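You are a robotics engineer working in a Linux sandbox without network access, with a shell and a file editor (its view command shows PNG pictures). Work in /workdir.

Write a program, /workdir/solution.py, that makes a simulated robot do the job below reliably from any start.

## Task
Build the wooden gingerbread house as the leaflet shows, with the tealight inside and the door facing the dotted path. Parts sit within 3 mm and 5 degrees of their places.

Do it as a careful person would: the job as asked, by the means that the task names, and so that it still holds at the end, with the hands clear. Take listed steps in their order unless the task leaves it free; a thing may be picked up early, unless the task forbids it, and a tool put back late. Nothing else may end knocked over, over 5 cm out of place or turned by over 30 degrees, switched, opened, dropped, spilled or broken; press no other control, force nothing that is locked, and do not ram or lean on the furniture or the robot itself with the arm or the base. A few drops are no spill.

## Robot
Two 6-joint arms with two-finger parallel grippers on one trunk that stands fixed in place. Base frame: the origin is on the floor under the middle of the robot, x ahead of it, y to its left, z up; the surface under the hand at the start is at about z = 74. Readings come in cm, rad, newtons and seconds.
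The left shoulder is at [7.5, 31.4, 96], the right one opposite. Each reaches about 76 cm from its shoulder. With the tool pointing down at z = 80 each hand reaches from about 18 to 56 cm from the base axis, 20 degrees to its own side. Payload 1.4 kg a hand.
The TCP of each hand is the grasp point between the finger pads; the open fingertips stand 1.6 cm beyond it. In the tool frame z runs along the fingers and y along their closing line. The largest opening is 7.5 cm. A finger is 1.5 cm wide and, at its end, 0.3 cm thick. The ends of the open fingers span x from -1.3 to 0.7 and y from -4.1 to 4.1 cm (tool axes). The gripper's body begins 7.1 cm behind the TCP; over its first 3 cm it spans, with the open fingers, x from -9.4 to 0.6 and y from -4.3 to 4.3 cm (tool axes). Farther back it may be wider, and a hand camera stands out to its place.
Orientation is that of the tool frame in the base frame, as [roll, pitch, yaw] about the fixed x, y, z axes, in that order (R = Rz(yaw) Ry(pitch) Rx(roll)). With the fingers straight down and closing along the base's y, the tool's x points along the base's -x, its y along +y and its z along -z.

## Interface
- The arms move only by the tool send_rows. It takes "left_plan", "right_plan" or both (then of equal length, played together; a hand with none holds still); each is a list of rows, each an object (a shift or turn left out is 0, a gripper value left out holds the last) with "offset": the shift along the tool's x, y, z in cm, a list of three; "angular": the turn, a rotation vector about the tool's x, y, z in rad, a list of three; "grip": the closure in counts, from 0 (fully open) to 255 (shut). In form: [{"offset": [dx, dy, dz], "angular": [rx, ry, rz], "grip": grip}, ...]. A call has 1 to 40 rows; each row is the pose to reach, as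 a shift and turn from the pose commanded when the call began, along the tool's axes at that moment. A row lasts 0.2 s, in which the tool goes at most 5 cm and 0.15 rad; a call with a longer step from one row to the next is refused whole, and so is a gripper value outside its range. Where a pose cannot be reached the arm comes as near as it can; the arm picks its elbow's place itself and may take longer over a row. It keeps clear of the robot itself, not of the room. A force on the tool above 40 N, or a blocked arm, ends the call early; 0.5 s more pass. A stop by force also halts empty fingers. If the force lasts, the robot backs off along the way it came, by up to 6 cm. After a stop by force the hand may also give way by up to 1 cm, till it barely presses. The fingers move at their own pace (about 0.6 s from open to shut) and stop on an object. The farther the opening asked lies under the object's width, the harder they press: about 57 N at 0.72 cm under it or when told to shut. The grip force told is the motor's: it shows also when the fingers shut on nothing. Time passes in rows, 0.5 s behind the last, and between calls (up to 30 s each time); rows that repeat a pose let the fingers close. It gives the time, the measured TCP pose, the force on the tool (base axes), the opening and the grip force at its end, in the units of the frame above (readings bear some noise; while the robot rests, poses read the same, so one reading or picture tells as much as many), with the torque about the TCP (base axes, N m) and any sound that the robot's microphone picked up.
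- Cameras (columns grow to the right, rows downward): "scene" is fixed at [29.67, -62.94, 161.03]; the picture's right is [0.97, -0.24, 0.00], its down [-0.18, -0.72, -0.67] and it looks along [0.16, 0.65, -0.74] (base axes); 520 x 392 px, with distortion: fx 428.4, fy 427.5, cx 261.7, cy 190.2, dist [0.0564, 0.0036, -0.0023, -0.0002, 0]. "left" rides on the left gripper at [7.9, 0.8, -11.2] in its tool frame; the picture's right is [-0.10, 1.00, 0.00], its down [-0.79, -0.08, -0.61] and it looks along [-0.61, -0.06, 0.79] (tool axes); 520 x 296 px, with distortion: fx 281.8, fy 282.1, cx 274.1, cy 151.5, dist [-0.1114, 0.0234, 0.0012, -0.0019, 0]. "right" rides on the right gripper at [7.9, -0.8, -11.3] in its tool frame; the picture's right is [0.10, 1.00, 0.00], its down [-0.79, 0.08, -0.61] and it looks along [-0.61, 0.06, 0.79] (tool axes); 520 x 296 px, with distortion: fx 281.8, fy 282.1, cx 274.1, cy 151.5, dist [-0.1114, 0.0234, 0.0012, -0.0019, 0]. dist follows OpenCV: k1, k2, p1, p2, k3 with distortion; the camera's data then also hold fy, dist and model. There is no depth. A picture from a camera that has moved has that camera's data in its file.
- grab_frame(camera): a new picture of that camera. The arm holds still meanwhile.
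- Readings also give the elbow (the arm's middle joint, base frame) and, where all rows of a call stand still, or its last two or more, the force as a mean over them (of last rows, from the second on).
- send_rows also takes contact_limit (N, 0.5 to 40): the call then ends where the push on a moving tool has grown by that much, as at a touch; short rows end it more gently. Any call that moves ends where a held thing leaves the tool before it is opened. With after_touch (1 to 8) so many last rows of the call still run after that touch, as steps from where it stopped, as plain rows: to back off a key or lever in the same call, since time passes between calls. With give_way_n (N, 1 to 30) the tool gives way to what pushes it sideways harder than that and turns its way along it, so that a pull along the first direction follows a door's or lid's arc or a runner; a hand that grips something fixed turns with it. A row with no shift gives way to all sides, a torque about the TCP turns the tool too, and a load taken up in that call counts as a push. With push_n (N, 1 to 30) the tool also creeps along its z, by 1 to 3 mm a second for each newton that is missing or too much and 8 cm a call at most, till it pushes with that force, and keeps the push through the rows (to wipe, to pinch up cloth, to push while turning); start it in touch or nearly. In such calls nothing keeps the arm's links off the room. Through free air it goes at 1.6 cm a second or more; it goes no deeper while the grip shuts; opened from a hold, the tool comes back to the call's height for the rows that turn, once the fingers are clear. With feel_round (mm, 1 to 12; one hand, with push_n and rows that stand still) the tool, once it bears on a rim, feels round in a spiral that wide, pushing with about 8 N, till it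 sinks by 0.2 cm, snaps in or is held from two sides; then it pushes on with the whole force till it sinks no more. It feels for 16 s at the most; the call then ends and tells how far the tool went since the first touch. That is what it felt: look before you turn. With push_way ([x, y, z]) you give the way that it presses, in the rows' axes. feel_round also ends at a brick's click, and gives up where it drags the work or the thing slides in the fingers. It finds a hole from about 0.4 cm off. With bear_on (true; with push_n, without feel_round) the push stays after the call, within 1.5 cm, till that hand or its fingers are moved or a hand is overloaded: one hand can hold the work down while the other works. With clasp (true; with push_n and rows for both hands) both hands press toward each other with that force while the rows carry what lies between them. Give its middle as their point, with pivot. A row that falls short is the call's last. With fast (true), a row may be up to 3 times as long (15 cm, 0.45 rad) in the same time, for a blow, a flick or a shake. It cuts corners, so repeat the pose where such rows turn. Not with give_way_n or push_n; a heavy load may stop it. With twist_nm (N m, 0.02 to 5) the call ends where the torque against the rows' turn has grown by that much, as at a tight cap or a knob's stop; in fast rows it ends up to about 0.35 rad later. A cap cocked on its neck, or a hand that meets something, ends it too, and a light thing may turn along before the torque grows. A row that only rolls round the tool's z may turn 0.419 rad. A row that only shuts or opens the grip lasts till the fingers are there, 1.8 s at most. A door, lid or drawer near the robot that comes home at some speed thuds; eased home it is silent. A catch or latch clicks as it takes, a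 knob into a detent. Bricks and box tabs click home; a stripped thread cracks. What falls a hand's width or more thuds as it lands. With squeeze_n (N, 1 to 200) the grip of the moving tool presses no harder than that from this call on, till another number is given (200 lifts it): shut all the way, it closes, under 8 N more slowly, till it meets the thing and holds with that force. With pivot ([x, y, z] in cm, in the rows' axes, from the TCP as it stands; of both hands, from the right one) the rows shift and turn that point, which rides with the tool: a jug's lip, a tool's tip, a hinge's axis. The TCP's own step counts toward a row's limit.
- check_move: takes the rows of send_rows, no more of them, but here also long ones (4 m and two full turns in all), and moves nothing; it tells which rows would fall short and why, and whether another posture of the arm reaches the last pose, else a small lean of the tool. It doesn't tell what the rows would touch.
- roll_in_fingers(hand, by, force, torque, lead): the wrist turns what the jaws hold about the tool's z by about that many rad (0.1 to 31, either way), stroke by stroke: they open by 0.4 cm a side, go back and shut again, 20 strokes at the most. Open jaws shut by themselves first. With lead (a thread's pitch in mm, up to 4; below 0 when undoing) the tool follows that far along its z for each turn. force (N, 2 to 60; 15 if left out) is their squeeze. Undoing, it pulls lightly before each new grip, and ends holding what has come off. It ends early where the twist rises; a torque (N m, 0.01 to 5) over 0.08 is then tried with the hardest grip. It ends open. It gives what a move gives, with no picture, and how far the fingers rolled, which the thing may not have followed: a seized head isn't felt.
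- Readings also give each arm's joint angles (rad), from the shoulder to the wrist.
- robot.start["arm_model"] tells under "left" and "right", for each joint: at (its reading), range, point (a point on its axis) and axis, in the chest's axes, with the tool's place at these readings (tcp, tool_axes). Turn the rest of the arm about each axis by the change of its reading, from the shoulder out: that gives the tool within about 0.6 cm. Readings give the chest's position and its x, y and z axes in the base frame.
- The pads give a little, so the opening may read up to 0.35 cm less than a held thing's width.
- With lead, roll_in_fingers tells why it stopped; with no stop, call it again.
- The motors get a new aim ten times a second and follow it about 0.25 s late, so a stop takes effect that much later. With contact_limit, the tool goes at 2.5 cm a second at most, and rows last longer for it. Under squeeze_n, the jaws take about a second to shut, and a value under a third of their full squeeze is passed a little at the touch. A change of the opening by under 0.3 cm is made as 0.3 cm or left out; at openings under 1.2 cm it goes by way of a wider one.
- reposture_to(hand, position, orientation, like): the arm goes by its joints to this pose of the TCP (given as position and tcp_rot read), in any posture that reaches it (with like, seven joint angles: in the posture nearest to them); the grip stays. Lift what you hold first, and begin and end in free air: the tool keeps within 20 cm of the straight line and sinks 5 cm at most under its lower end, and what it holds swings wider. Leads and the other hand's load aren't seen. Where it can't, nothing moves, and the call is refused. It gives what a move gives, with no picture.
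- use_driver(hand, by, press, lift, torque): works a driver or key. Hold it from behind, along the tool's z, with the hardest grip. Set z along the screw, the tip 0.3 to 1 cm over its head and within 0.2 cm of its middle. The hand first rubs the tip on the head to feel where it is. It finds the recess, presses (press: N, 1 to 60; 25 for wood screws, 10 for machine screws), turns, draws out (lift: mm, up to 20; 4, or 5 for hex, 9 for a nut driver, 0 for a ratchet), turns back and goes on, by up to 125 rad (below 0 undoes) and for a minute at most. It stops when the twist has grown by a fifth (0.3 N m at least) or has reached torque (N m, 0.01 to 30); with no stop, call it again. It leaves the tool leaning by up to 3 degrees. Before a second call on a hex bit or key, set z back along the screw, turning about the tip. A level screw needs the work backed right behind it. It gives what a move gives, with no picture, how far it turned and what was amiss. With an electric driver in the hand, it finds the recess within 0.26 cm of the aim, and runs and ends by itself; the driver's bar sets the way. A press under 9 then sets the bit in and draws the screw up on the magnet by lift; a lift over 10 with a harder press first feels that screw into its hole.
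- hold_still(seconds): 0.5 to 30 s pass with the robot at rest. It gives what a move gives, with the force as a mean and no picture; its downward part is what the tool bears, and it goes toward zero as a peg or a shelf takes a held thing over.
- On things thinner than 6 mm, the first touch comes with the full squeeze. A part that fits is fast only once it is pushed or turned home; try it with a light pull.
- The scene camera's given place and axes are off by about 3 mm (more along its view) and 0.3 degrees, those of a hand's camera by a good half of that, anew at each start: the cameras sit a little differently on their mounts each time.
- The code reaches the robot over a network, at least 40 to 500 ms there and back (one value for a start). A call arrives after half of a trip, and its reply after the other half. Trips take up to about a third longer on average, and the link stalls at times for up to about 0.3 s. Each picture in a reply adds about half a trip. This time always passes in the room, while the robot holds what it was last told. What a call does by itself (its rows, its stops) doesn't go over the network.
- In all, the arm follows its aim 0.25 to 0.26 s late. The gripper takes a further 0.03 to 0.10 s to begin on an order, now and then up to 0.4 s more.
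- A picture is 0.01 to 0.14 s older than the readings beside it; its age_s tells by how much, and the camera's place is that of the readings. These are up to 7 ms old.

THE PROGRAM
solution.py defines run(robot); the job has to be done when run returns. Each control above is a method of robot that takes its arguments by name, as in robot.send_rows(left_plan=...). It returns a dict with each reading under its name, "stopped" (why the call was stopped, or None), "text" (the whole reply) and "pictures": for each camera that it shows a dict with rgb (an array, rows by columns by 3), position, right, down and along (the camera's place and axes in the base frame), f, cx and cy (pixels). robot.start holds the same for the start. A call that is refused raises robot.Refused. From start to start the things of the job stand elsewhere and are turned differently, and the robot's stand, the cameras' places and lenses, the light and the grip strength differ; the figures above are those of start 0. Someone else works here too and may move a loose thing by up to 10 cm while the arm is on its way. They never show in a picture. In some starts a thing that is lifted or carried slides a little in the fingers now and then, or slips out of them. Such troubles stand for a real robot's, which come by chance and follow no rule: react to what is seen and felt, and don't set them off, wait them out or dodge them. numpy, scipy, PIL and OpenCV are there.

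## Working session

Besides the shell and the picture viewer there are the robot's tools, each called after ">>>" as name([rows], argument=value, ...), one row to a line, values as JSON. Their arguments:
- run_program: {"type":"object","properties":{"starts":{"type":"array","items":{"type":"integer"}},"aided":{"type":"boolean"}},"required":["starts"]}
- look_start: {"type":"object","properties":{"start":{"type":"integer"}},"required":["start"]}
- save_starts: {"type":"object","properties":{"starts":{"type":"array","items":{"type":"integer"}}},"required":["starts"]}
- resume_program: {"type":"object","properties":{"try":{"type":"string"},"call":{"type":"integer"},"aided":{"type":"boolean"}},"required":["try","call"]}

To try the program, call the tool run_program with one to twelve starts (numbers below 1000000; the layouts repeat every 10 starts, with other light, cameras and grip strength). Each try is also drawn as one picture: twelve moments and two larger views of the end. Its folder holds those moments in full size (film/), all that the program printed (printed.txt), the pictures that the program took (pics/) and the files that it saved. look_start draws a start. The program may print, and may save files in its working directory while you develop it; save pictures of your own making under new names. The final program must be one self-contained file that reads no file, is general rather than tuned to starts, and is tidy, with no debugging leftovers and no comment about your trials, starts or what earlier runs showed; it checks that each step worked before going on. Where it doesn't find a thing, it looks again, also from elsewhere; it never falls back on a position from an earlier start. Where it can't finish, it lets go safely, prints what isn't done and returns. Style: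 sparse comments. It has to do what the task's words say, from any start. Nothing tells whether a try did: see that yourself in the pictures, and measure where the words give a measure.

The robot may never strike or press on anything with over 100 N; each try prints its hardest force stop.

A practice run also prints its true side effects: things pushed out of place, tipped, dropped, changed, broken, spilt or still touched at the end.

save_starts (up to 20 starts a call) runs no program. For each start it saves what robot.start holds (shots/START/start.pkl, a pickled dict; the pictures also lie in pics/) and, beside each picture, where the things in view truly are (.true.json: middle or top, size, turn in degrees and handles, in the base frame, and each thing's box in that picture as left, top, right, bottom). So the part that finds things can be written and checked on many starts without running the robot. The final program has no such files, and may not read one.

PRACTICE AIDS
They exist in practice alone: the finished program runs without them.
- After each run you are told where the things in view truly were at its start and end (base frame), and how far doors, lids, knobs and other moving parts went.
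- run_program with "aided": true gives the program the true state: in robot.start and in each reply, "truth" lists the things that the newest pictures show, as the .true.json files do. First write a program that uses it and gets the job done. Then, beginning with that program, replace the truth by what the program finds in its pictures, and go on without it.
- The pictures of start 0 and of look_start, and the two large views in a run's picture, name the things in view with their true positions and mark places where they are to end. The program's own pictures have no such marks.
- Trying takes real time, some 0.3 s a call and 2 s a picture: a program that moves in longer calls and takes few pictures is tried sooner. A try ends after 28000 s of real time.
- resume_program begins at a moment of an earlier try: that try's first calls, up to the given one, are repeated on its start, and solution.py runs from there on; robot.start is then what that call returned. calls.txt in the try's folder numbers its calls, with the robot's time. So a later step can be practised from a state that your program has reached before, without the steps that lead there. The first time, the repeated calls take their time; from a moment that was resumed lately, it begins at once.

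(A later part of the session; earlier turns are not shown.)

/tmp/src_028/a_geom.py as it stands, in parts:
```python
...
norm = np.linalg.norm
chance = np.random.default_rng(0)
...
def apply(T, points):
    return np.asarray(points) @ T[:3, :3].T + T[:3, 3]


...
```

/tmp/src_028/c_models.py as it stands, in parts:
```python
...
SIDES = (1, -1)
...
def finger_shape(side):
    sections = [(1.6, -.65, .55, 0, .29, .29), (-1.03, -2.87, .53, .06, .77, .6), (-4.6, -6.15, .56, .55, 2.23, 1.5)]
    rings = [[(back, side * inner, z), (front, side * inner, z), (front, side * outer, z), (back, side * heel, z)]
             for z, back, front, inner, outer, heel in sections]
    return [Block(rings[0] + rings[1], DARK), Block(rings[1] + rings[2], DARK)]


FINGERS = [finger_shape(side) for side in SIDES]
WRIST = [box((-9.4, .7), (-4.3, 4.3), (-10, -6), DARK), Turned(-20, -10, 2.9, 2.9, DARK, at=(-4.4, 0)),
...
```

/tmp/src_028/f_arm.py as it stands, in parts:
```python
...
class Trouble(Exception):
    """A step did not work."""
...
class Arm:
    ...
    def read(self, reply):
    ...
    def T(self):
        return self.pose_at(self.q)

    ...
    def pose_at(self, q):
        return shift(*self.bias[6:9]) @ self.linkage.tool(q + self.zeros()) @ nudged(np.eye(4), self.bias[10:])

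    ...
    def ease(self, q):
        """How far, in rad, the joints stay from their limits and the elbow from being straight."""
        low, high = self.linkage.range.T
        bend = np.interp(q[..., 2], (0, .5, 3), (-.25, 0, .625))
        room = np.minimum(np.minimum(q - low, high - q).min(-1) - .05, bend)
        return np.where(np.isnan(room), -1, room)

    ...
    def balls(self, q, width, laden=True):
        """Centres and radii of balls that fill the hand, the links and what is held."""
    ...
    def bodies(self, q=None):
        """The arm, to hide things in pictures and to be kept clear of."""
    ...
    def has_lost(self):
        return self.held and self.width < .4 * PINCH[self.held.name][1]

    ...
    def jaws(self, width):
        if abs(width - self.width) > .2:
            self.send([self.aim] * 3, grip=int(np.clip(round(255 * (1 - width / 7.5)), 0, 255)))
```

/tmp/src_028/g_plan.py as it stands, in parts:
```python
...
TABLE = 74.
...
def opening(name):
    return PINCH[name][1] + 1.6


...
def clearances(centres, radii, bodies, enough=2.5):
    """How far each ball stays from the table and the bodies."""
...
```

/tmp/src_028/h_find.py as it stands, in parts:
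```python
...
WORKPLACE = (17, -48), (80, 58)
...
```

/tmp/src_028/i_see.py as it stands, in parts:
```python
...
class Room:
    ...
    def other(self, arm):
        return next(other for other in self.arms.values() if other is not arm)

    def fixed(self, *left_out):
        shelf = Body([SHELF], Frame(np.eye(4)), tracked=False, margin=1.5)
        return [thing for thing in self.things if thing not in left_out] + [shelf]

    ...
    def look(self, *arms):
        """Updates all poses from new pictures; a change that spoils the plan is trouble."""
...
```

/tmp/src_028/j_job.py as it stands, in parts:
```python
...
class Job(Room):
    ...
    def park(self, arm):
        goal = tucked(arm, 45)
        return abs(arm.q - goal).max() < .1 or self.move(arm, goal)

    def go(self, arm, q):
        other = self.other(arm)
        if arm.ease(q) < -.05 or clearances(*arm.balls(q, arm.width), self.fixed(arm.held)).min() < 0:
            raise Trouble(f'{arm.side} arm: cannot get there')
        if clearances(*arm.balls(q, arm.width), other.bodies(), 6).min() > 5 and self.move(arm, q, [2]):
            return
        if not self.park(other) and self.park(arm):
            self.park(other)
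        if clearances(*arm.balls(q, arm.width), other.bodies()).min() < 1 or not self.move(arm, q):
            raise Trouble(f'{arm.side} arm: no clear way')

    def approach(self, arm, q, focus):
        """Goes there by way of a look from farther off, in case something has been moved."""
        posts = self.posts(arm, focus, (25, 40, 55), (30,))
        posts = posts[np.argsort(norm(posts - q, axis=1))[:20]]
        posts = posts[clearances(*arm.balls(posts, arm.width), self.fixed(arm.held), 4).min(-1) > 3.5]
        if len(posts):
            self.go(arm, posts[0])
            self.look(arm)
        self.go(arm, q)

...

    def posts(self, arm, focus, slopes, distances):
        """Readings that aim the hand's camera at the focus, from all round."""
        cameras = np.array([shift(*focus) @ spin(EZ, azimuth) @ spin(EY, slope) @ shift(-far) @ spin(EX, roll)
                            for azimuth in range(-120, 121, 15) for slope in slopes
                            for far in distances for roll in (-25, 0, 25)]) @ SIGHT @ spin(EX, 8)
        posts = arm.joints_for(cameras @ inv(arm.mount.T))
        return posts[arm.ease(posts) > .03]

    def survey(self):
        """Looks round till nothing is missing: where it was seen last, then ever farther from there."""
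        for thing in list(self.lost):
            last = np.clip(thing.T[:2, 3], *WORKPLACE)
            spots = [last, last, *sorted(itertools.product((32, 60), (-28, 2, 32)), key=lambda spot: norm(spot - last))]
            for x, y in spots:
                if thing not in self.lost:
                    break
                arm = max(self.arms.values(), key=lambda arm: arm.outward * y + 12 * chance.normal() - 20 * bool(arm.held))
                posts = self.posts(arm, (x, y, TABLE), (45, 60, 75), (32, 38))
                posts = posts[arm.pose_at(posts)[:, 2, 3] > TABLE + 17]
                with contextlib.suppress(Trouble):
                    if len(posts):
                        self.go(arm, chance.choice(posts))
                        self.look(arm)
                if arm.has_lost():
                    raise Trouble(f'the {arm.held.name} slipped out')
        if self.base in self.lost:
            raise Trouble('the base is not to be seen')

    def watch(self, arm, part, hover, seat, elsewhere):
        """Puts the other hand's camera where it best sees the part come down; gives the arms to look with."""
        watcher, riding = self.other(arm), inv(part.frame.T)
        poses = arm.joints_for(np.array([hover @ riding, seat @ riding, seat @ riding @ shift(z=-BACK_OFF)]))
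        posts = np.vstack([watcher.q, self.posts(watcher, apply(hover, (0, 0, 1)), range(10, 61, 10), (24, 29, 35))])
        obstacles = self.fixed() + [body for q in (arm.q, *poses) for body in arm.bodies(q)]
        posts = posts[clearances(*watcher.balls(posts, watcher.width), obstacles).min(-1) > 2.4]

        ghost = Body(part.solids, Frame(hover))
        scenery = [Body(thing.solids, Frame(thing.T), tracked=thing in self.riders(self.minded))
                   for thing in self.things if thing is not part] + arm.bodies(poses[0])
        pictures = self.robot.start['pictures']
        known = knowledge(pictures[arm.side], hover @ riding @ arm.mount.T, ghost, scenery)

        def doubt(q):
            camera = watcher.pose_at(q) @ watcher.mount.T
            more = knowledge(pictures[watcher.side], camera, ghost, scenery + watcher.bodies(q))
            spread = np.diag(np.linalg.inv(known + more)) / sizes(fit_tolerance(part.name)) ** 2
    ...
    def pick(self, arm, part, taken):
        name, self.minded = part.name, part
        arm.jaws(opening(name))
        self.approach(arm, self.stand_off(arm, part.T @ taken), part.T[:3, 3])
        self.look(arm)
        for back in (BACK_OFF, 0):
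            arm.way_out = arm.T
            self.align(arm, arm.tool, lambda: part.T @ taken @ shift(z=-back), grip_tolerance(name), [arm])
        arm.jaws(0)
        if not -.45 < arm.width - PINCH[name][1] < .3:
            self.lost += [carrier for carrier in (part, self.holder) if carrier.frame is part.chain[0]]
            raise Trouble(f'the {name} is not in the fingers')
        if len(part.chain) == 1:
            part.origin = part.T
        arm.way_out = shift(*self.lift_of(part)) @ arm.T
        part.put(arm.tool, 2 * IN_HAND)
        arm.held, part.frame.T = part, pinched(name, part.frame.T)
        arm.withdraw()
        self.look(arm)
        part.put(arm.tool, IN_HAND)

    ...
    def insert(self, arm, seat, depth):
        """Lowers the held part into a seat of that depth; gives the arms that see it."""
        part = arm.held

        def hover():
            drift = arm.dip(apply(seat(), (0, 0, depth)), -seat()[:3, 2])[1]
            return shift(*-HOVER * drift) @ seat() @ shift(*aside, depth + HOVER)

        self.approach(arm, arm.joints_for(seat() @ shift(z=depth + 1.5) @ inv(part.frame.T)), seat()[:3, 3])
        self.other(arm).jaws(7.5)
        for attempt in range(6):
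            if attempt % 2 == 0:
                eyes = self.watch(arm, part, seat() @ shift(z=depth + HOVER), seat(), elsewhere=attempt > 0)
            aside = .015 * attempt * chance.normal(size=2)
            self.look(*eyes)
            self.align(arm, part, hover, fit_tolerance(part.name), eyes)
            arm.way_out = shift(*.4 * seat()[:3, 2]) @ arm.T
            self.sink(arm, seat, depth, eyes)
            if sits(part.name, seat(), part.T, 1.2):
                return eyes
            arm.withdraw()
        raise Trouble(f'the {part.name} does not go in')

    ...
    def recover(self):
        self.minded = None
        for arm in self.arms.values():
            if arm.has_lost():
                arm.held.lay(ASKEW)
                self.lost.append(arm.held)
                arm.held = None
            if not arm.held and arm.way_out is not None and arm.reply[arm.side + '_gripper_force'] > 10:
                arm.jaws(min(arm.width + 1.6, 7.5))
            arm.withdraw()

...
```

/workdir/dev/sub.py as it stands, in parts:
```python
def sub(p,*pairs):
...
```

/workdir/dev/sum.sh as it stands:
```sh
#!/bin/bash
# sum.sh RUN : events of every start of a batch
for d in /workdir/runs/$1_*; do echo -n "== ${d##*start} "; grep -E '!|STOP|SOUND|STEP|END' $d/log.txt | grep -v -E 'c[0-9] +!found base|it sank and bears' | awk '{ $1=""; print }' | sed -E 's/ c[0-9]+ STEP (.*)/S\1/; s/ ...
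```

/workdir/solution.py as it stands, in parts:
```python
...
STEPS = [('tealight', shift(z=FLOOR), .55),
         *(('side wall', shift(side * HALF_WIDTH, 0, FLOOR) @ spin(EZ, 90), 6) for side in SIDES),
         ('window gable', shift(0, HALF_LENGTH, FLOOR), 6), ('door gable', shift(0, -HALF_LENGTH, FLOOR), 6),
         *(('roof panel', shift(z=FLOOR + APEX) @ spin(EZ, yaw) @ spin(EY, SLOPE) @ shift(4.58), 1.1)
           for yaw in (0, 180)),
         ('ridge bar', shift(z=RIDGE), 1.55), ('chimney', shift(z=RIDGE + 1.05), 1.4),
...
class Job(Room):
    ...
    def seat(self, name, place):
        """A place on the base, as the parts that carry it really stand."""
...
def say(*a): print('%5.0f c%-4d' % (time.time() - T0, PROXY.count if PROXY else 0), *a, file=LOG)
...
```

```bash
cd /workdir && cat dev/sub.py && cat > /tmp/e.py <<'E'
from dev.sub import sub
sub('j_job.py',
('''    def go(self, arm, q):
''','''    def set_jaws(self, arm, width):
        if width > arm.width + .2 and clearances(*arm.balls(arm.q, width), self.fixed()).min() < .5:
            self.park(arm)
        arm.jaws(width)

    def go(self, arm, q):
'''),
('''        posts = self.posts(arm, focus, (25, 40, 55), (30,))
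        posts = posts[np.argsort(norm(posts - q, axis=1))[:20]]
        posts = posts[clearances(*arm.balls(posts, arm.width), self.fixed(arm.held), 4).min(-1) > 3.5]
        if len(posts):
            self.go(arm, posts[0])
''','''        posts = self.posts(arm, focus, (25, 40, 55), (30,), self.fixed(arm.held))
        if len(posts):
            self.go(arm, posts[norm(posts - q, axis=1).argmin()])
'''),
('''    def posts(self, arm, focus, slopes, distances):
        """Readings that aim the hand's camera at the focus, from all round."""
''','''    def posts(self, arm, focus, slopes, distances, obstacles, room=3.5):
        """Readings that aim the hand's camera at the focus, from all round."""
'''),
('''        return posts[arm.ease(posts) > .03]

''','''        posts = posts[arm.ease(posts) > .03]
        return posts[clearances(*arm.balls(posts, arm.width), obstacles, room + .1).min(-1) > room]

'''),
(('''    def survey(self):''','''    def watch('''),'''    def scan(self, x, y):
        """Looks down on a spot of the table, rather with the nearer hand and rather with an empty one."""
        arm = max(self.arms.values(), key=lambda arm: arm.outward * y + 12 * chance.normal() - 20 * bool(arm.held))
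        if not arm.held:
            self.set_jaws(arm, WIDEST)
        posts = self.posts(arm, (x, y, TABLE), (45, 60, 75), (32, 38), self.fixed(arm.held))
        posts = posts[arm.pose_at(posts)[:, 2, 3] > TABLE + 17]
        if len(posts):
            self.go(arm, chance.choice(posts))
            self.look(arm)

    def survey(self):
        """Looks round till nothing is missing: where it was seen last, then ever farther from there."""
        for thing in list(self.lost):
            last = np.clip(thing.T[:2, 3], *WORKPLACE)
            spots = sorted(itertools.product((32, 60), (-28, 2, 32)), key=lambda spot: norm(spot - last))
            for spot in [last, last + 5 * chance.normal(size=2), *spots]:
                if thing in self.lost:
                    with contextlib.suppress(Trouble):
                        self.scan(*spot)
                if any(arm.has_lost() for arm in self.arms.values()):
                    raise Trouble('a part slipped out')
        if self.base in self.lost:
            raise Trouble('the base is not to be seen')

'''),
('''        posts = np.vstack([watcher.q, self.posts(watcher, apply(hover, (0, 0, 1)), range(10, 61, 10), (24, 29, 35))])
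        obstacles = self.fixed() + [body for q in (arm.q, *poses) for body in arm.bodies(q)]
        posts = posts[clearances(*watcher.balls(posts, watcher.width), obstacles).min(-1) > 2.4]
''','''        obstacles = self.fixed() + [body for q in (arm.q, *poses) for body in arm.bodies(q)]
        posts = self.posts(watcher, apply(hover, (0, 0, 1)), range(10, 61, 10), (24, 29, 35), obstacles, 2.4)
        if clearances(*watcher.balls(watcher.q, watcher.width), obstacles).min() > 2.4:
            posts = np.vstack([watcher.q, posts])
'''),
('arm.jaws(opening(name))\n        self.approach','self.set_jaws(arm, opening(name))\n        self.approach'),
('self.other(arm).jaws(7.5)','self.set_jaws(self.other(arm), WIDEST)'),
('min(arm.width + 1.6, 7.5)','min(arm.width + 1.6, WIDEST)'),
)
sub('f_arm.py',('(1 - width / 7.5)','(1 - width / WIDEST)'))
sub('c_models.py',('FINGERS = [finger_shape(side) for side in SIDES]','WIDEST = 7.5\nFINGERS = [finger_shape(side) for side in SIDES]'))
E
python -c "import sys;sys.path.insert(0,'/workdir');exec(open('/tmp/e.py').read())" && sed -n '30,150p' src/j_job.py
```

```text
def sub(p,*pairs):
    p='/workdir/src/'+p if '/' not in p else p
    s=open(p).read()
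    for a,b in pairs:
        if isinstance(a,tuple):
            i=s.index(a[0]);k=s.index(a[1],i) if a[1] else len(s);s=s[:i]+b+s[k:]
        else:
            assert s.count(a)==1,(p,a,s.count(a));s=s.replace(a,b)
    open(p,'w').write(s)
    if len(edges.owner):
        J = edges.slopes([part.chain[0], eye]) * np.minimum(edges.strength, 1.2)[:, None]
        H += J.T @ J / 4
    return np.linalg.inv(np.linalg.inv(H)[:6, :6])


class Job(Room):
    def __init__(self, robot):
        super().__init__(robot)
        self.grips = {name: Grips(name) for name in PINCH}

    # ---- moving

    def move(self, arm, q, widths=(2, 1)):
        """Goes to these joint readings if there is a clear way."""
        for wanted in widths:
            stops = route(arm, q, self.fixed(arm.held) + self.other(arm).bodies(), wanted)
            if stops is not None:
                arm.travel(stops)
                return True
        return False

    def park(self, arm):
        goal = tucked(arm, 45)
        return abs(arm.q - goal).max() < .1 or self.move(arm, goal)

    def set_jaws(self, arm, width):
        if width > arm.width + .2 and clearances(*arm.balls(arm.q, width), self.fixed()).min() < .5:
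            self.park(arm)
        arm.jaws(width)

    def go(self, arm, q):
        other = self.other(arm)
        if arm.ease(q) < -.05 or clearances(*arm.balls(q, arm.width), self.fixed(arm.held)).min() < 0:
            raise Trouble(f'{arm.side} arm: cannot get there')
        if clearances(*arm.balls(q, arm.width), other.bodies(), 6).min() > 5 and self.move(arm, q, [2]):
            return
        if not self.park(other) and self.park(arm):
            self.park(other)
        if clearances(*arm.balls(q, arm.width), other.bodies()).min() < 1 or not self.move(arm, q):
            raise Trouble(f'{arm.side} arm: no clear way')

    def approach(self, arm, q, focus):
        """Goes there by way of a look from farther off, in case something has been moved."""
        posts = self.posts(arm, focus, (25, 40, 55), (30,), self.fixed(arm.held))
        if len(posts):
            self.go(arm, posts[norm(posts - q, axis=1).argmin()])
            self.look(arm)
        self.go(arm, q)

    def align(self, arm, riding, goal, tolerance, eyes):
        """Moves and looks by turns till the hand, or what it holds, is at the goal."""
        for slack in (1, 1, 1.2, 1.5, 2, 3):
            arm.reach(inv(arm.T) @ riding.T, goal(), tolerance)
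            self.look(*eyes)
            if within(goal(), riding.T, tolerance, slack):
                return
        raise Trouble(f'{arm.side} arm: cannot be lined up')

    # ---- looking round

    def sight(self, arm):
        """Finds the base with one hand; gives the hand's place as seen from the base, and as read."""
        for post in SURVEY:
            self.go(arm, arm.post(*post))
            view = self.view(arm)
            arm.expect()
            if self.seek([view], self.base):
                return apply(inv(self.base.T), arm.tool.T[:3, 3]), arm.T[:3, 3]
        raise Trouble('the base is not to be seen')

    def begin(self):
        """The hands' readings are better in place than in turn, so it takes both to fix the base."""
        seen, read = np.transpose([self.sight(arm) for arm in self.arms.values()], (1, 0, 2)) @ (1, 1j, 0)
        yaw = np.angle((read[1] - read[0]) / (seen[1] - seen[0]))
        spot = (read - seen * np.exp(1j * yaw)).mean()
        self.base.frame.T = shift(spot.real, spot.imag, TABLE) @ spin(EZ, yaw / DEG)
        self.lost.remove(self.base)
        for arm in self.arms.values():
            pictures = [self.robot.start['pictures'][arm.side]]
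            for post in SURVEY[:3]:
                self.go(arm, arm.post(*post))
                view = self.view(arm)
                pictures.append(view.picture)
                arm.find_mount(pictures)
                self.study([view])

    def posts(self, arm, focus, slopes, distances, obstacles, room=3.5):
        """Readings that aim the hand's camera at the focus, from all round."""
        cameras = np.array([shift(*focus) @ spin(EZ, azimuth) @ spin(EY, slope) @ shift(-far) @ spin(EX, roll)
                            for azimuth in range(-120, 121, 15) for slope in slopes
                            for far in distances for roll in (-25, 0, 25)]) @ SIGHT @ spin(EX, 8)
        posts = arm.joints_for(cameras @ inv(arm.mount.T))
        posts = posts[arm.ease(posts) > .03]
        return posts[clearances(*arm.balls(posts, arm.width), obstacles, room + .1).min(-1) > room]

    def scan(self, x, y):
        """Looks down on a spot of the table, rather with the nearer hand and rather with an empty one."""
        arm = max(self.arms.values(), key=lambda arm: arm.outward * y + 12 * chance.normal() - 20 * bool(arm.held))
        if not arm.held:
            self.set_jaws(arm, WIDEST)
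        posts = self.posts(arm, (x, y, TABLE), (45, 60, 75), (32, 38), self.fixed(arm.held))
        posts = posts[arm.pose_at(posts)[:, 2, 3] > TABLE + 17]
        if len(posts):
            self.go(arm, chance.choice(posts))
            self.look(arm)

    def survey(self):
        """Looks round till nothing is missing: where it was seen last, then ever farther from there."""
        for thing in list(self.lost):
            last = np.clip(thing.T[:2, 3], *WORKPLACE)
            spots = sorted(itertools.product((32, 60), (-28, 2, 32)), key=lambda spot: norm(spot - last))
            for spot in [last, last + 5 * chance.normal(size=2), *spots]:
                if thing in self.lost:
                    with contextlib.suppress(Trouble):
                        self.scan(*spot)
                if any(arm.has_lost() for arm in self.arms.values()):
                    raise Trouble('a part slipped out')
        if self.base in self.lost:
            raise Trouble('the base is not to be seen')
```

```bash
cd /workdir && timeout 570 python dev/plan.py 'range(36,90)' 2>&1 | cut -c1-200
```

```text
36 ok   dy  0 b[59  1] h[58 28] teR siL wiL doL roR ~ roL riR chR laL fiR fiL
37 ok   dy  3 b[53  6] h[59 36] teL siL wiL doL roR ~ roL riR chR laL fiL
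38 ok   dy -1 b[58  2] h[55 30] teL siL siR siL wiL doL roR ~ roL ~ riL chR laL fiR fiL
39 ok   dy  0 b[53  2] h[61 27] teL siL wiL doL roR ~ roL riR chR laL fiL
40 ok   dy  0 b[61  1] h[62 29] teL siL0.3 siL siL0.1 wiL doL roR ~ roL riR chR laL fiR fiL
41 ok   dy  6 b[54 10] h[59 35] teL siL wiL doL roR ~ roL riR chR laL fiL
42 ok   dy  0 b[61  2] h[63 30] teR siL0.4 siL wiL doL roR ~ roL riR0.4 chR laL fiL
43 ok   dy-10 b[52 -7] h[57 19] teR siR siL wiL doL roR ~ roL riR chR laL fiR
44 ok   dy  0 b[54  3] h[59 28] teR siL wiL doL roR ~ roL riR chR laL fiL
45 ok   dy  0 b[59  4] h[61 31] teR siL0.2 siL wiL doL roR ~ roL riR chR laL fiR fiL
46 ok   dy -1 b[55  1] h[57 28] teR siL wiL doL roR ~ roL riR chR laL fiL
47 ok   dy  6 b[57  7] h[58 32] teL siL wiL doL roR ~ roL riR0.2 chR laL fiL
48 ok   dy  0 b[56  3] h[61 30] teR siL0.4 siL wiL doL roR ~ roL riR chR laL fiR fiL
49 ok   dy  2 b[55  5] h[55 33] teR siL wiL doL roR ~ roL riR chR laL fiL
50 ok   dy  1 b[58  5] h[59 29] teL siL wiL doL roR ~ roL riR chR laL fiL
51 ok   dy -4 b[55 -3] h[58 26] teR siL wiL doL roR ~ roL riR chR laL fiR fiL
52 ok   dy  0 b[57  0] h[62 28] teR siL0.3 siL wiL doL roR ~ roL riR chR laL fiL
53 ok   dy  5 b[53  9] h[58 36] teL siL wiL doL roR ~ roL riR chR laL fiL
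54 ok   dy  0 b[51  2] h[57 30] teL siL wiL doL roR ~ roL riR chR laL fiL
55 ok   dy  8 b[54 10] h[61 39] teL siL wiL doL roR ~ roL riR chR laL fiL
56 ok   dy -1 b[62  1] h[57 27] teL siL wiL doL roR ~ roL riR chR laL fiR fiL
57 ok   dy  0 b[60  0] h[57 27] teR siL wiL doL roR ~ roL riR chR laL fiL
58 ok   dy  1 b[53  3] h[55 29] teR siL wiL doL roR ~ roL riR chR laL fiL
59 ok   dy  7 b[53  9] h[56 33] teL siL wiL doL roR ~ roL riR chR laL fiL
60 ok   dy -1 b[51  2] h[58 30] teR siL wiL doL roR ~ roL riR chR laL fiR fiL
61 ok   dy  6 b[58  9] h[62 39] teR siL wiL doL roR ~ roL riR chR laL fiL
62 ok   dy  0 b[59  2] h[62 30] teR siL wiL doL roR ~ roL riR chR laL fiL
63 ok   dy 11 b[53 13] h[56 39] teL siL wiL doL roR roL riR0.2 chR laL fiL
64 ok   dy  0 b[53  2] h[57 32] teL siL wiL doL roR ~ roL riR chR laL fiR fiL
65 ok   dy  0 b[54  2] h[58 27] teR siL wiL doL roR ~ roL riR chR laL fiL
66 ok   dy  0 b[53  3] h[62 26] teR siL wiL doL roR ~ roL riR chR laL fiL
67 ok   dy -8 b[56 -8] h[58 18] teR siL siR siL wiL doL roR ~ roL riR chR laL fiR fiL
68 ok   dy  1 b[58  4] h[60 33] teR siL wiL doL roR ~ roL riR chR laL fiR fiL
69 ok   dy  0 b[60  4] h[61 29] teL siL0.2 siL wiL doL roR ~ roL riR chR laL fiL
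70 ok   dy  0 b[54  5] h[56 30] teL siL wiL doL roR ~ roL riR chR laL fiL
71 ok   dy  0 b[58  3] h[55 29] teR siL wiL doL roR ~ roL riR chR laL fiL
```

```bash
cd /workdir && cat dev/build.py; cat > dev/e_relay.py <<'E'
_fetch = Job.fetch
def fetch(job, name, end, drop, relays=2):
    if name == 'side wall' and relays and not getattr(job, '_relayed', 0):
        job._relayed = 1
        place, depth = STEPS[2][1:]
        job.place(_fetch(job, name, job.seat(name, place), drop, 0), place, depth)
        job.built.pop()
        say('!RELAYED')
        return _fetch(job, name, end, drop, 0)
    return _fetch(job, name, end, drop, relays)
Job.fetch = fetch
STEPS[3:] = []
E
python dev/build.py dev/e_relay.py && tail -25 solution.py | head -5; pgrep -f plan.py
```

```text
"""build.py [experiment.py [RUN CALL]]"""
import sys,glob,pickle,base64
src=''.join(open(f).read() for f in sorted(glob.glob('/workdir/src/*.py')))
if len(sys.argv)>1:
    src+=open('/workdir/dev/hook.py').read()+open(sys.argv[1]).read()
if len(sys.argv)>2:
    recs=[]
    with open(glob.glob(f'/workdir/runs/{sys.argv[2]}*')[0]+'/snaps.pkl','rb') as f:
        try:
            while 1:recs.append(pickle.load(f))
        except EOFError:pass
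    start=[r for r in recs if 'start' in r][0]['start'];start.pop('truth',0)
    for p in start['pictures'].values():p['rgb']=p['rgb'].shape
    r=[r for r in recs if r['call']==int(sys.argv[3]) and 'after' in r][-1]
    src+='RESUME=%r\n'%base64.b64encode(pickle.dumps(dict(start=start,after=r['after'],call=r['call'])))
compile(src,'s','exec')
open('/workdir/solution.py','w').write(src)
    say('END')
def resumed(robot):
    import base64
    d = pickle.loads(base64.b64decode(RESUME)); start = d['start']
    for p in start['pictures'].values(): p['rgb'] = np.zeros(p['rgb'], np.uint8)
```

>>> run_program(starts=[180,184,187,189])

```text
start 180: the program ran to its end; ended at 475 s after 227 calls; force stops 0; side effects: none; picture: runs/029_start180/film.png
truly, at the start (base frame, cm): snowy house base middle [57.7, 2.3, 77.8], turned -84.0 degrees; door gable middle [59.1, 37.8, 81.0], turned -82.0 degrees; window gable middle [60.6, 26.3, 81.0], turned -82.0 degrees; side wall middle [54.3, 37.2, 77.9], turned -82.0 degrees; side wall middle [55.8, 25.7, 77.9], turned -82.0 degrees; roof panel middle [51.6, -17.4, 75.2], turned -88.0 degrees; roof panel middle [51.2, -29.5, 75.2], turned -91.0 degrees; ridge bar middle [67.7, -18.0, 75.2], turned -12.0 degrees; chimney middle [62.7, -34.8, 75.6], turned -100.0 degrees; battery tealight middle [42.5, 11.2, 75.8], turned -111.0 degrees; wooden fir middle [36.4, 19.5, 77.1], turned -61.0 degrees; wooden fir middle [44.5, 29.1, 77.1], turned -108.0 degrees; striped lamp post middle [49.1, 35.8, 77.1], turned -84.0 degrees
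truly, at the end (base frame, cm): snowy house base middle [57.7, 2.3, 77.8], turned -84.0 degrees; door gable middle [59.0, 37.8, 81.0], turned -82.0 degrees; window gable middle [60.6, 26.3, 81.0], turned -82.0 degrees; side wall middle [60.9, -1.9, 78.7], turned 6.0 degrees; side wall middle [59.9, 7.1, 78.7], turned 6.0 degrees; roof panel middle [51.6, -17.4, 75.2], turned -88.0 degrees; roof panel middle [51.2, -29.5, 75.2], turned -91.0 degrees; ridge bar middle [67.7, -18.0, 75.2], turned -12.0 degrees; chimney middle [62.7, -34.8, 75.6], turned -100.0 degrees; battery tealight middle [60.5, 2.7, 77.4], turned -86.0 degrees; wooden fir middle [36.4, 19.5, 77.1], turned -61.0 degrees; wooden fir middle [44.5, 29.1, 77.1], turned -108.0 degrees; striped lamp post middle [49.1, 35.8, 77.1], turned -84.0 degrees

start 184: the program ran to its end; ended at 418 s after 213 calls; force stops 0; side effects: none; picture: runs/029_start184/film.png
truly, at the start (base frame, cm): snowy house base middle [57.1, 3.1, 77.8], turned -85.0 degrees; door gable middle [59.7, 34.1, 81.0], turned -80.0 degrees; window gable middle [61.8, 22.7, 81.0], turned -80.0 degrees; side wall middle [55.0, 33.3, 77.9], turned -80.0 degrees; side wall middle [57.1, 21.9, 77.9], turned -80.0 degrees; roof panel middle [44.4, -17.3, 75.2], turned -93.0 degrees; roof panel middle [45.6, -31.8, 75.2], turned -70.0 degrees; ridge bar middle [65.2, -17.5, 75.2], turned -15.0 degrees; chimney middle [73.3, -18.6, 75.6], turned -84.0 degrees; battery tealight middle [44.4, 18.9, 75.8], turned -110.0 degrees; wooden fir middle [35.1, 18.6, 77.1], turned -126.0 degrees; wooden fir middle [38.4, 26.6, 77.1], turned -71.0 degrees; striped lamp post middle [48.2, 41.4, 77.1], turned -101.0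 degrees; slotted wall holder middle [58.4, 28.0, 75.1], turned -80.0 degrees
truly, at the end (base frame, cm): snowy house base middle [57.1, 3.1, 77.8], turned -85.0 degrees; door gable middle [59.7, 34.1, 81.0], turned -80.0 degrees; window gable middle [61.8, 22.7, 81.0], turned -80.0 degrees; side wall middle [60.3, -1.2, 78.7], turned 5.0 degrees; side wall middle [59.4, 7.8, 78.7], turned 5.0 degrees; roof panel middle [44.4, -17.3, 75.2], turned -93.0 degrees; roof panel middle [45.6, -31.8, 75.2], turned -70.0 degrees; ridge bar middle [65.2, -17.5, 75.2], turned -15.0 degrees; chimney middle [73.3, -18.6, 75.6], turned -84.0 degrees; battery tealight middle [59.9, 3.2, 77.4], turned -54.0 degrees; wooden fir middle [35.1, 18.6, 77.1], turned -126.0 degrees; wooden fir middle [38.4, 26.6, 77.1], turned -71.0 degrees; striped lamp post middle [48.2, 41.4, 77.1], turned -101.0 degrees

start 187: the program ran to its end; ended at 486 s after 225 calls; force stops 0; side effects: none; picture: runs/029_start187/film.png
truly, at the start (base frame, cm): snowy house base middle [49.0, 0.3, 77.8], turned -91.0 degrees; door gable middle [60.8, 30.7, 81.0], turned -98.0 degrees; window gable middle [59.2, 19.3, 81.0], turned -98.0 degrees; side wall middle [56.0, 31.4, 77.9], turned -98.0 degrees; side wall middle [54.5, 19.9, 77.9], turned -98.0 degrees; roof panel middle [47.8, -17.0, 75.2], turned -95.0 degrees; roof panel middle [44.9, -29.8, 75.2], turned -95.0 degrees; ridge bar middle [63.0, -18.6, 75.2], turned -14.0 degrees; chimney middle [71.7, -29.1, 75.6], turned -73.0 degrees; battery tealight middle [45.5, 14.9, 75.8], turned -112.0 degrees; wooden fir middle [40.4, 22.2, 77.1], turned -53.0 degrees; wooden fir middle [47.6, 25.4, 77.1], turned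 -65.0 degrees; striped lamp post middle [37.5, 28.2, 77.1], turned -89.0 degrees; slotted wall holder middle [57.6, 25.3, 75.1], turned -98.0 degrees
truly, at the end (base frame, cm): snowy house base middle [49.1, 0.4, 77.8], turned -91.0 degrees; door gable middle [60.7, 30.7, 81.0], turned -98.0 degrees; window gable middle [59.1, 19.3, 81.0], turned -98.0 degrees; side wall middle [51.7, -4.2, 78.7], turned 178.0 degrees; side wall middle [52.0, 4.8, 78.7], turned -2.0 degrees; roof panel middle [47.8, -17.0, 75.2], turned -95.0 degrees; roof panel middle [44.9, -29.8, 75.2], turned -95.0 degrees; ridge bar middle [63.0, -18.6, 75.2], turned -14.0 degrees; chimney middle [71.7, -29.1, 75.6], turned -73.0 degrees; battery tealight middle [51.8, 0.3, 77.4], turned -80.0 degrees; wooden fir middle [40.4, 22.2, 77.1], turned -53.0 degrees; wooden fir middle [47.6, 25.4, 77.1], turned -65.0 degrees; striped lamp post middle [37.5, 28.2, 77.1], turned -89.0 degrees

start 189: the program ran to its end; ended at 462 s after 207 calls; force stops 0; side effects: none; picture: runs/029_start189/film.png
truly, at the start (base frame, cm): snowy house base middle [57.6, 2.3, 77.8], turned -100.0 degrees; door gable middle [61.1, 33.4, 81.0], turned -102.0 degrees; window gable middle [58.7, 22.1, 81.0], turned -102.0 degrees; side wall middle [56.4, 34.4, 77.9], turned -102.0 degrees; side wall middle [54.0, 23.1, 77.9], turned -102.0 degrees; roof panel middle [50.4, -16.6, 75.2], turned -100.0 degrees; roof panel middle [42.3, -30.3, 75.2], turned -89.0 degrees; ridge bar middle [61.8, -18.5, 75.2], turned -10.0 degrees; chimney middle [54.3, -30.1, 75.6], turned -79.0 degrees; battery tealight middle [43.1, 18.4, 75.8], turned -104.0 degrees; wooden fir middle [40.3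, 24.7, 77.1], turned -83.0 degrees; wooden fir middle [42.0, 29.9, 77.1], turned -93.0 degrees; striped lamp post middle [46.1, 34.9, 77.1], turned -123.0 degrees; slotted wall holder middle [57.5, 28.2, 75.1], turned -102.0 degrees
truly, at the end (base frame, cm): snowy house base middle [57.6, 2.3, 77.8], turned -100.0 degrees; door gable middle [61.1, 33.4, 81.0], turned -102.0 degrees; window gable middle [58.6, 22.1, 81.0], turned -102.0 degrees; side wall middle [61.1, 6.2, 78.7], turned 170.0 degrees; side wall middle [59.5, -2.6, 78.7], turned 170.0 degrees; roof panel middle [50.4, -16.6, 75.2], turned -100.0 degrees; roof panel middle [42.3, -30.3, 75.2], turned -89.0 degrees; ridge bar middle [61.8, -18.5, 75.2], turned -10.0 degrees; chimney middle [54.3, -30.1, 75.6], turned -79.0 degrees; battery tealight middle [60.4, 1.8, 77.4], turned -92.0 degrees; wooden fir middle [40.3, 24.7, 77.1], turned -83.0 degrees; wooden fir middle [42.0, 29.9, 77.1], turned -93.0 degrees; striped lamp post middle [46.1, 34.9, 77.1], turned -123.0 degrees
```

```bash
cd /workdir && bash dev/sum.sh 029; grep -h -E 'PICK|sits|RELAYED' runs/029_start180/log.txt runs/029_start189/log.txt | cut -c1-150
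```

```text
== 180 S-1; c113 RELAYED;S2; c227 END;
== 184 S-1; c121 RELAYED;S2; c213 END;
== 187 S-1; c36 slip [-0.05 0.05 -0.02 4.1 4.4 -0.3] 77 -> 121; c48 slip [0.16 -0.16 0.04 -2.9 -3.4 -0.1] 52 -> 70;S1; c125 RELAYED;S2; c225 END;
== 189 S-1; c81 slip [-0.01 -0.00 -0.56 0.0 0.3 -0.1] 313 -> 517; c109 RELAYED;S2; c207 END;
   75 c16   PICK left tealight [42.47 10.56 74.  ] tool z [ 0.31 -0.63 -0.71]
  121 c61       sits [0.03 0.10 0.07 -0.0 -0.4 0.1] ok
  122 c61   PICK left side wall [54.29 36.49 74.8 ] tool z [ 0.16 -0.63 -0.76]
  175 c113      sits [-0.00 0.07 0.01 0.4 -0.0 -0.1] ok
  175 c113  !RELAYED
  175 c113  PICK left side wall [59.79  6.48 75.61] tool z [ 0.81  0.09 -0.57]
  234 c172      sits [0.05 -0.07 0.01 -0.5 -0.3 -0.0] ok
  234 c172  PICK left side wall [55.77 25.19 74.8 ] tool z [ 0.12 -0.63 -0.77]
  288 c225      sits [-0.01 -0.04 0.02 -0.6 0.1 -0.2] ok
   72 c16   PICK right tealight [43.08 18.64 74.  ] tool z [ 0.65  0.27 -0.71]
  124 c60       sits [-0.02 0.12 0.11 0.4 0.3 -0.2] ok
  124 c60   PICK left side wall [53.9  23.31 74.8 ] tool z [ 0.2   0.68 -0.7 ]
  174 c109      sits [0.05 0.02 0.00 0.0 -0.1 -0.1] ok
  174 c109  !RELAYED
  174 c109  PICK left side wall [61.08  6.33 75.6 ] tool z [ 0.76 -0.13 -0.64]
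  219 c152      sits [0.02 -0.01 0.02 -0.1 -0.0 -0.1] ok
  219 c152  PICK left side wall [56.26 34.59 74.8 ] tool z [ 0.16  0.69 -0.71]
  275 c205      sits [0.04 0.09 0.01 0.3 -0.0 -0.1] ok
```

```bash
cd /workdir && python dev/build.py dev/e0.py && rm -rf /tmp/src_030 && cp -r src /tmp/src_030; df -h /workdir | tail -1
```

```text
/dev/vda        252G  7.1G   75G   9% /
```

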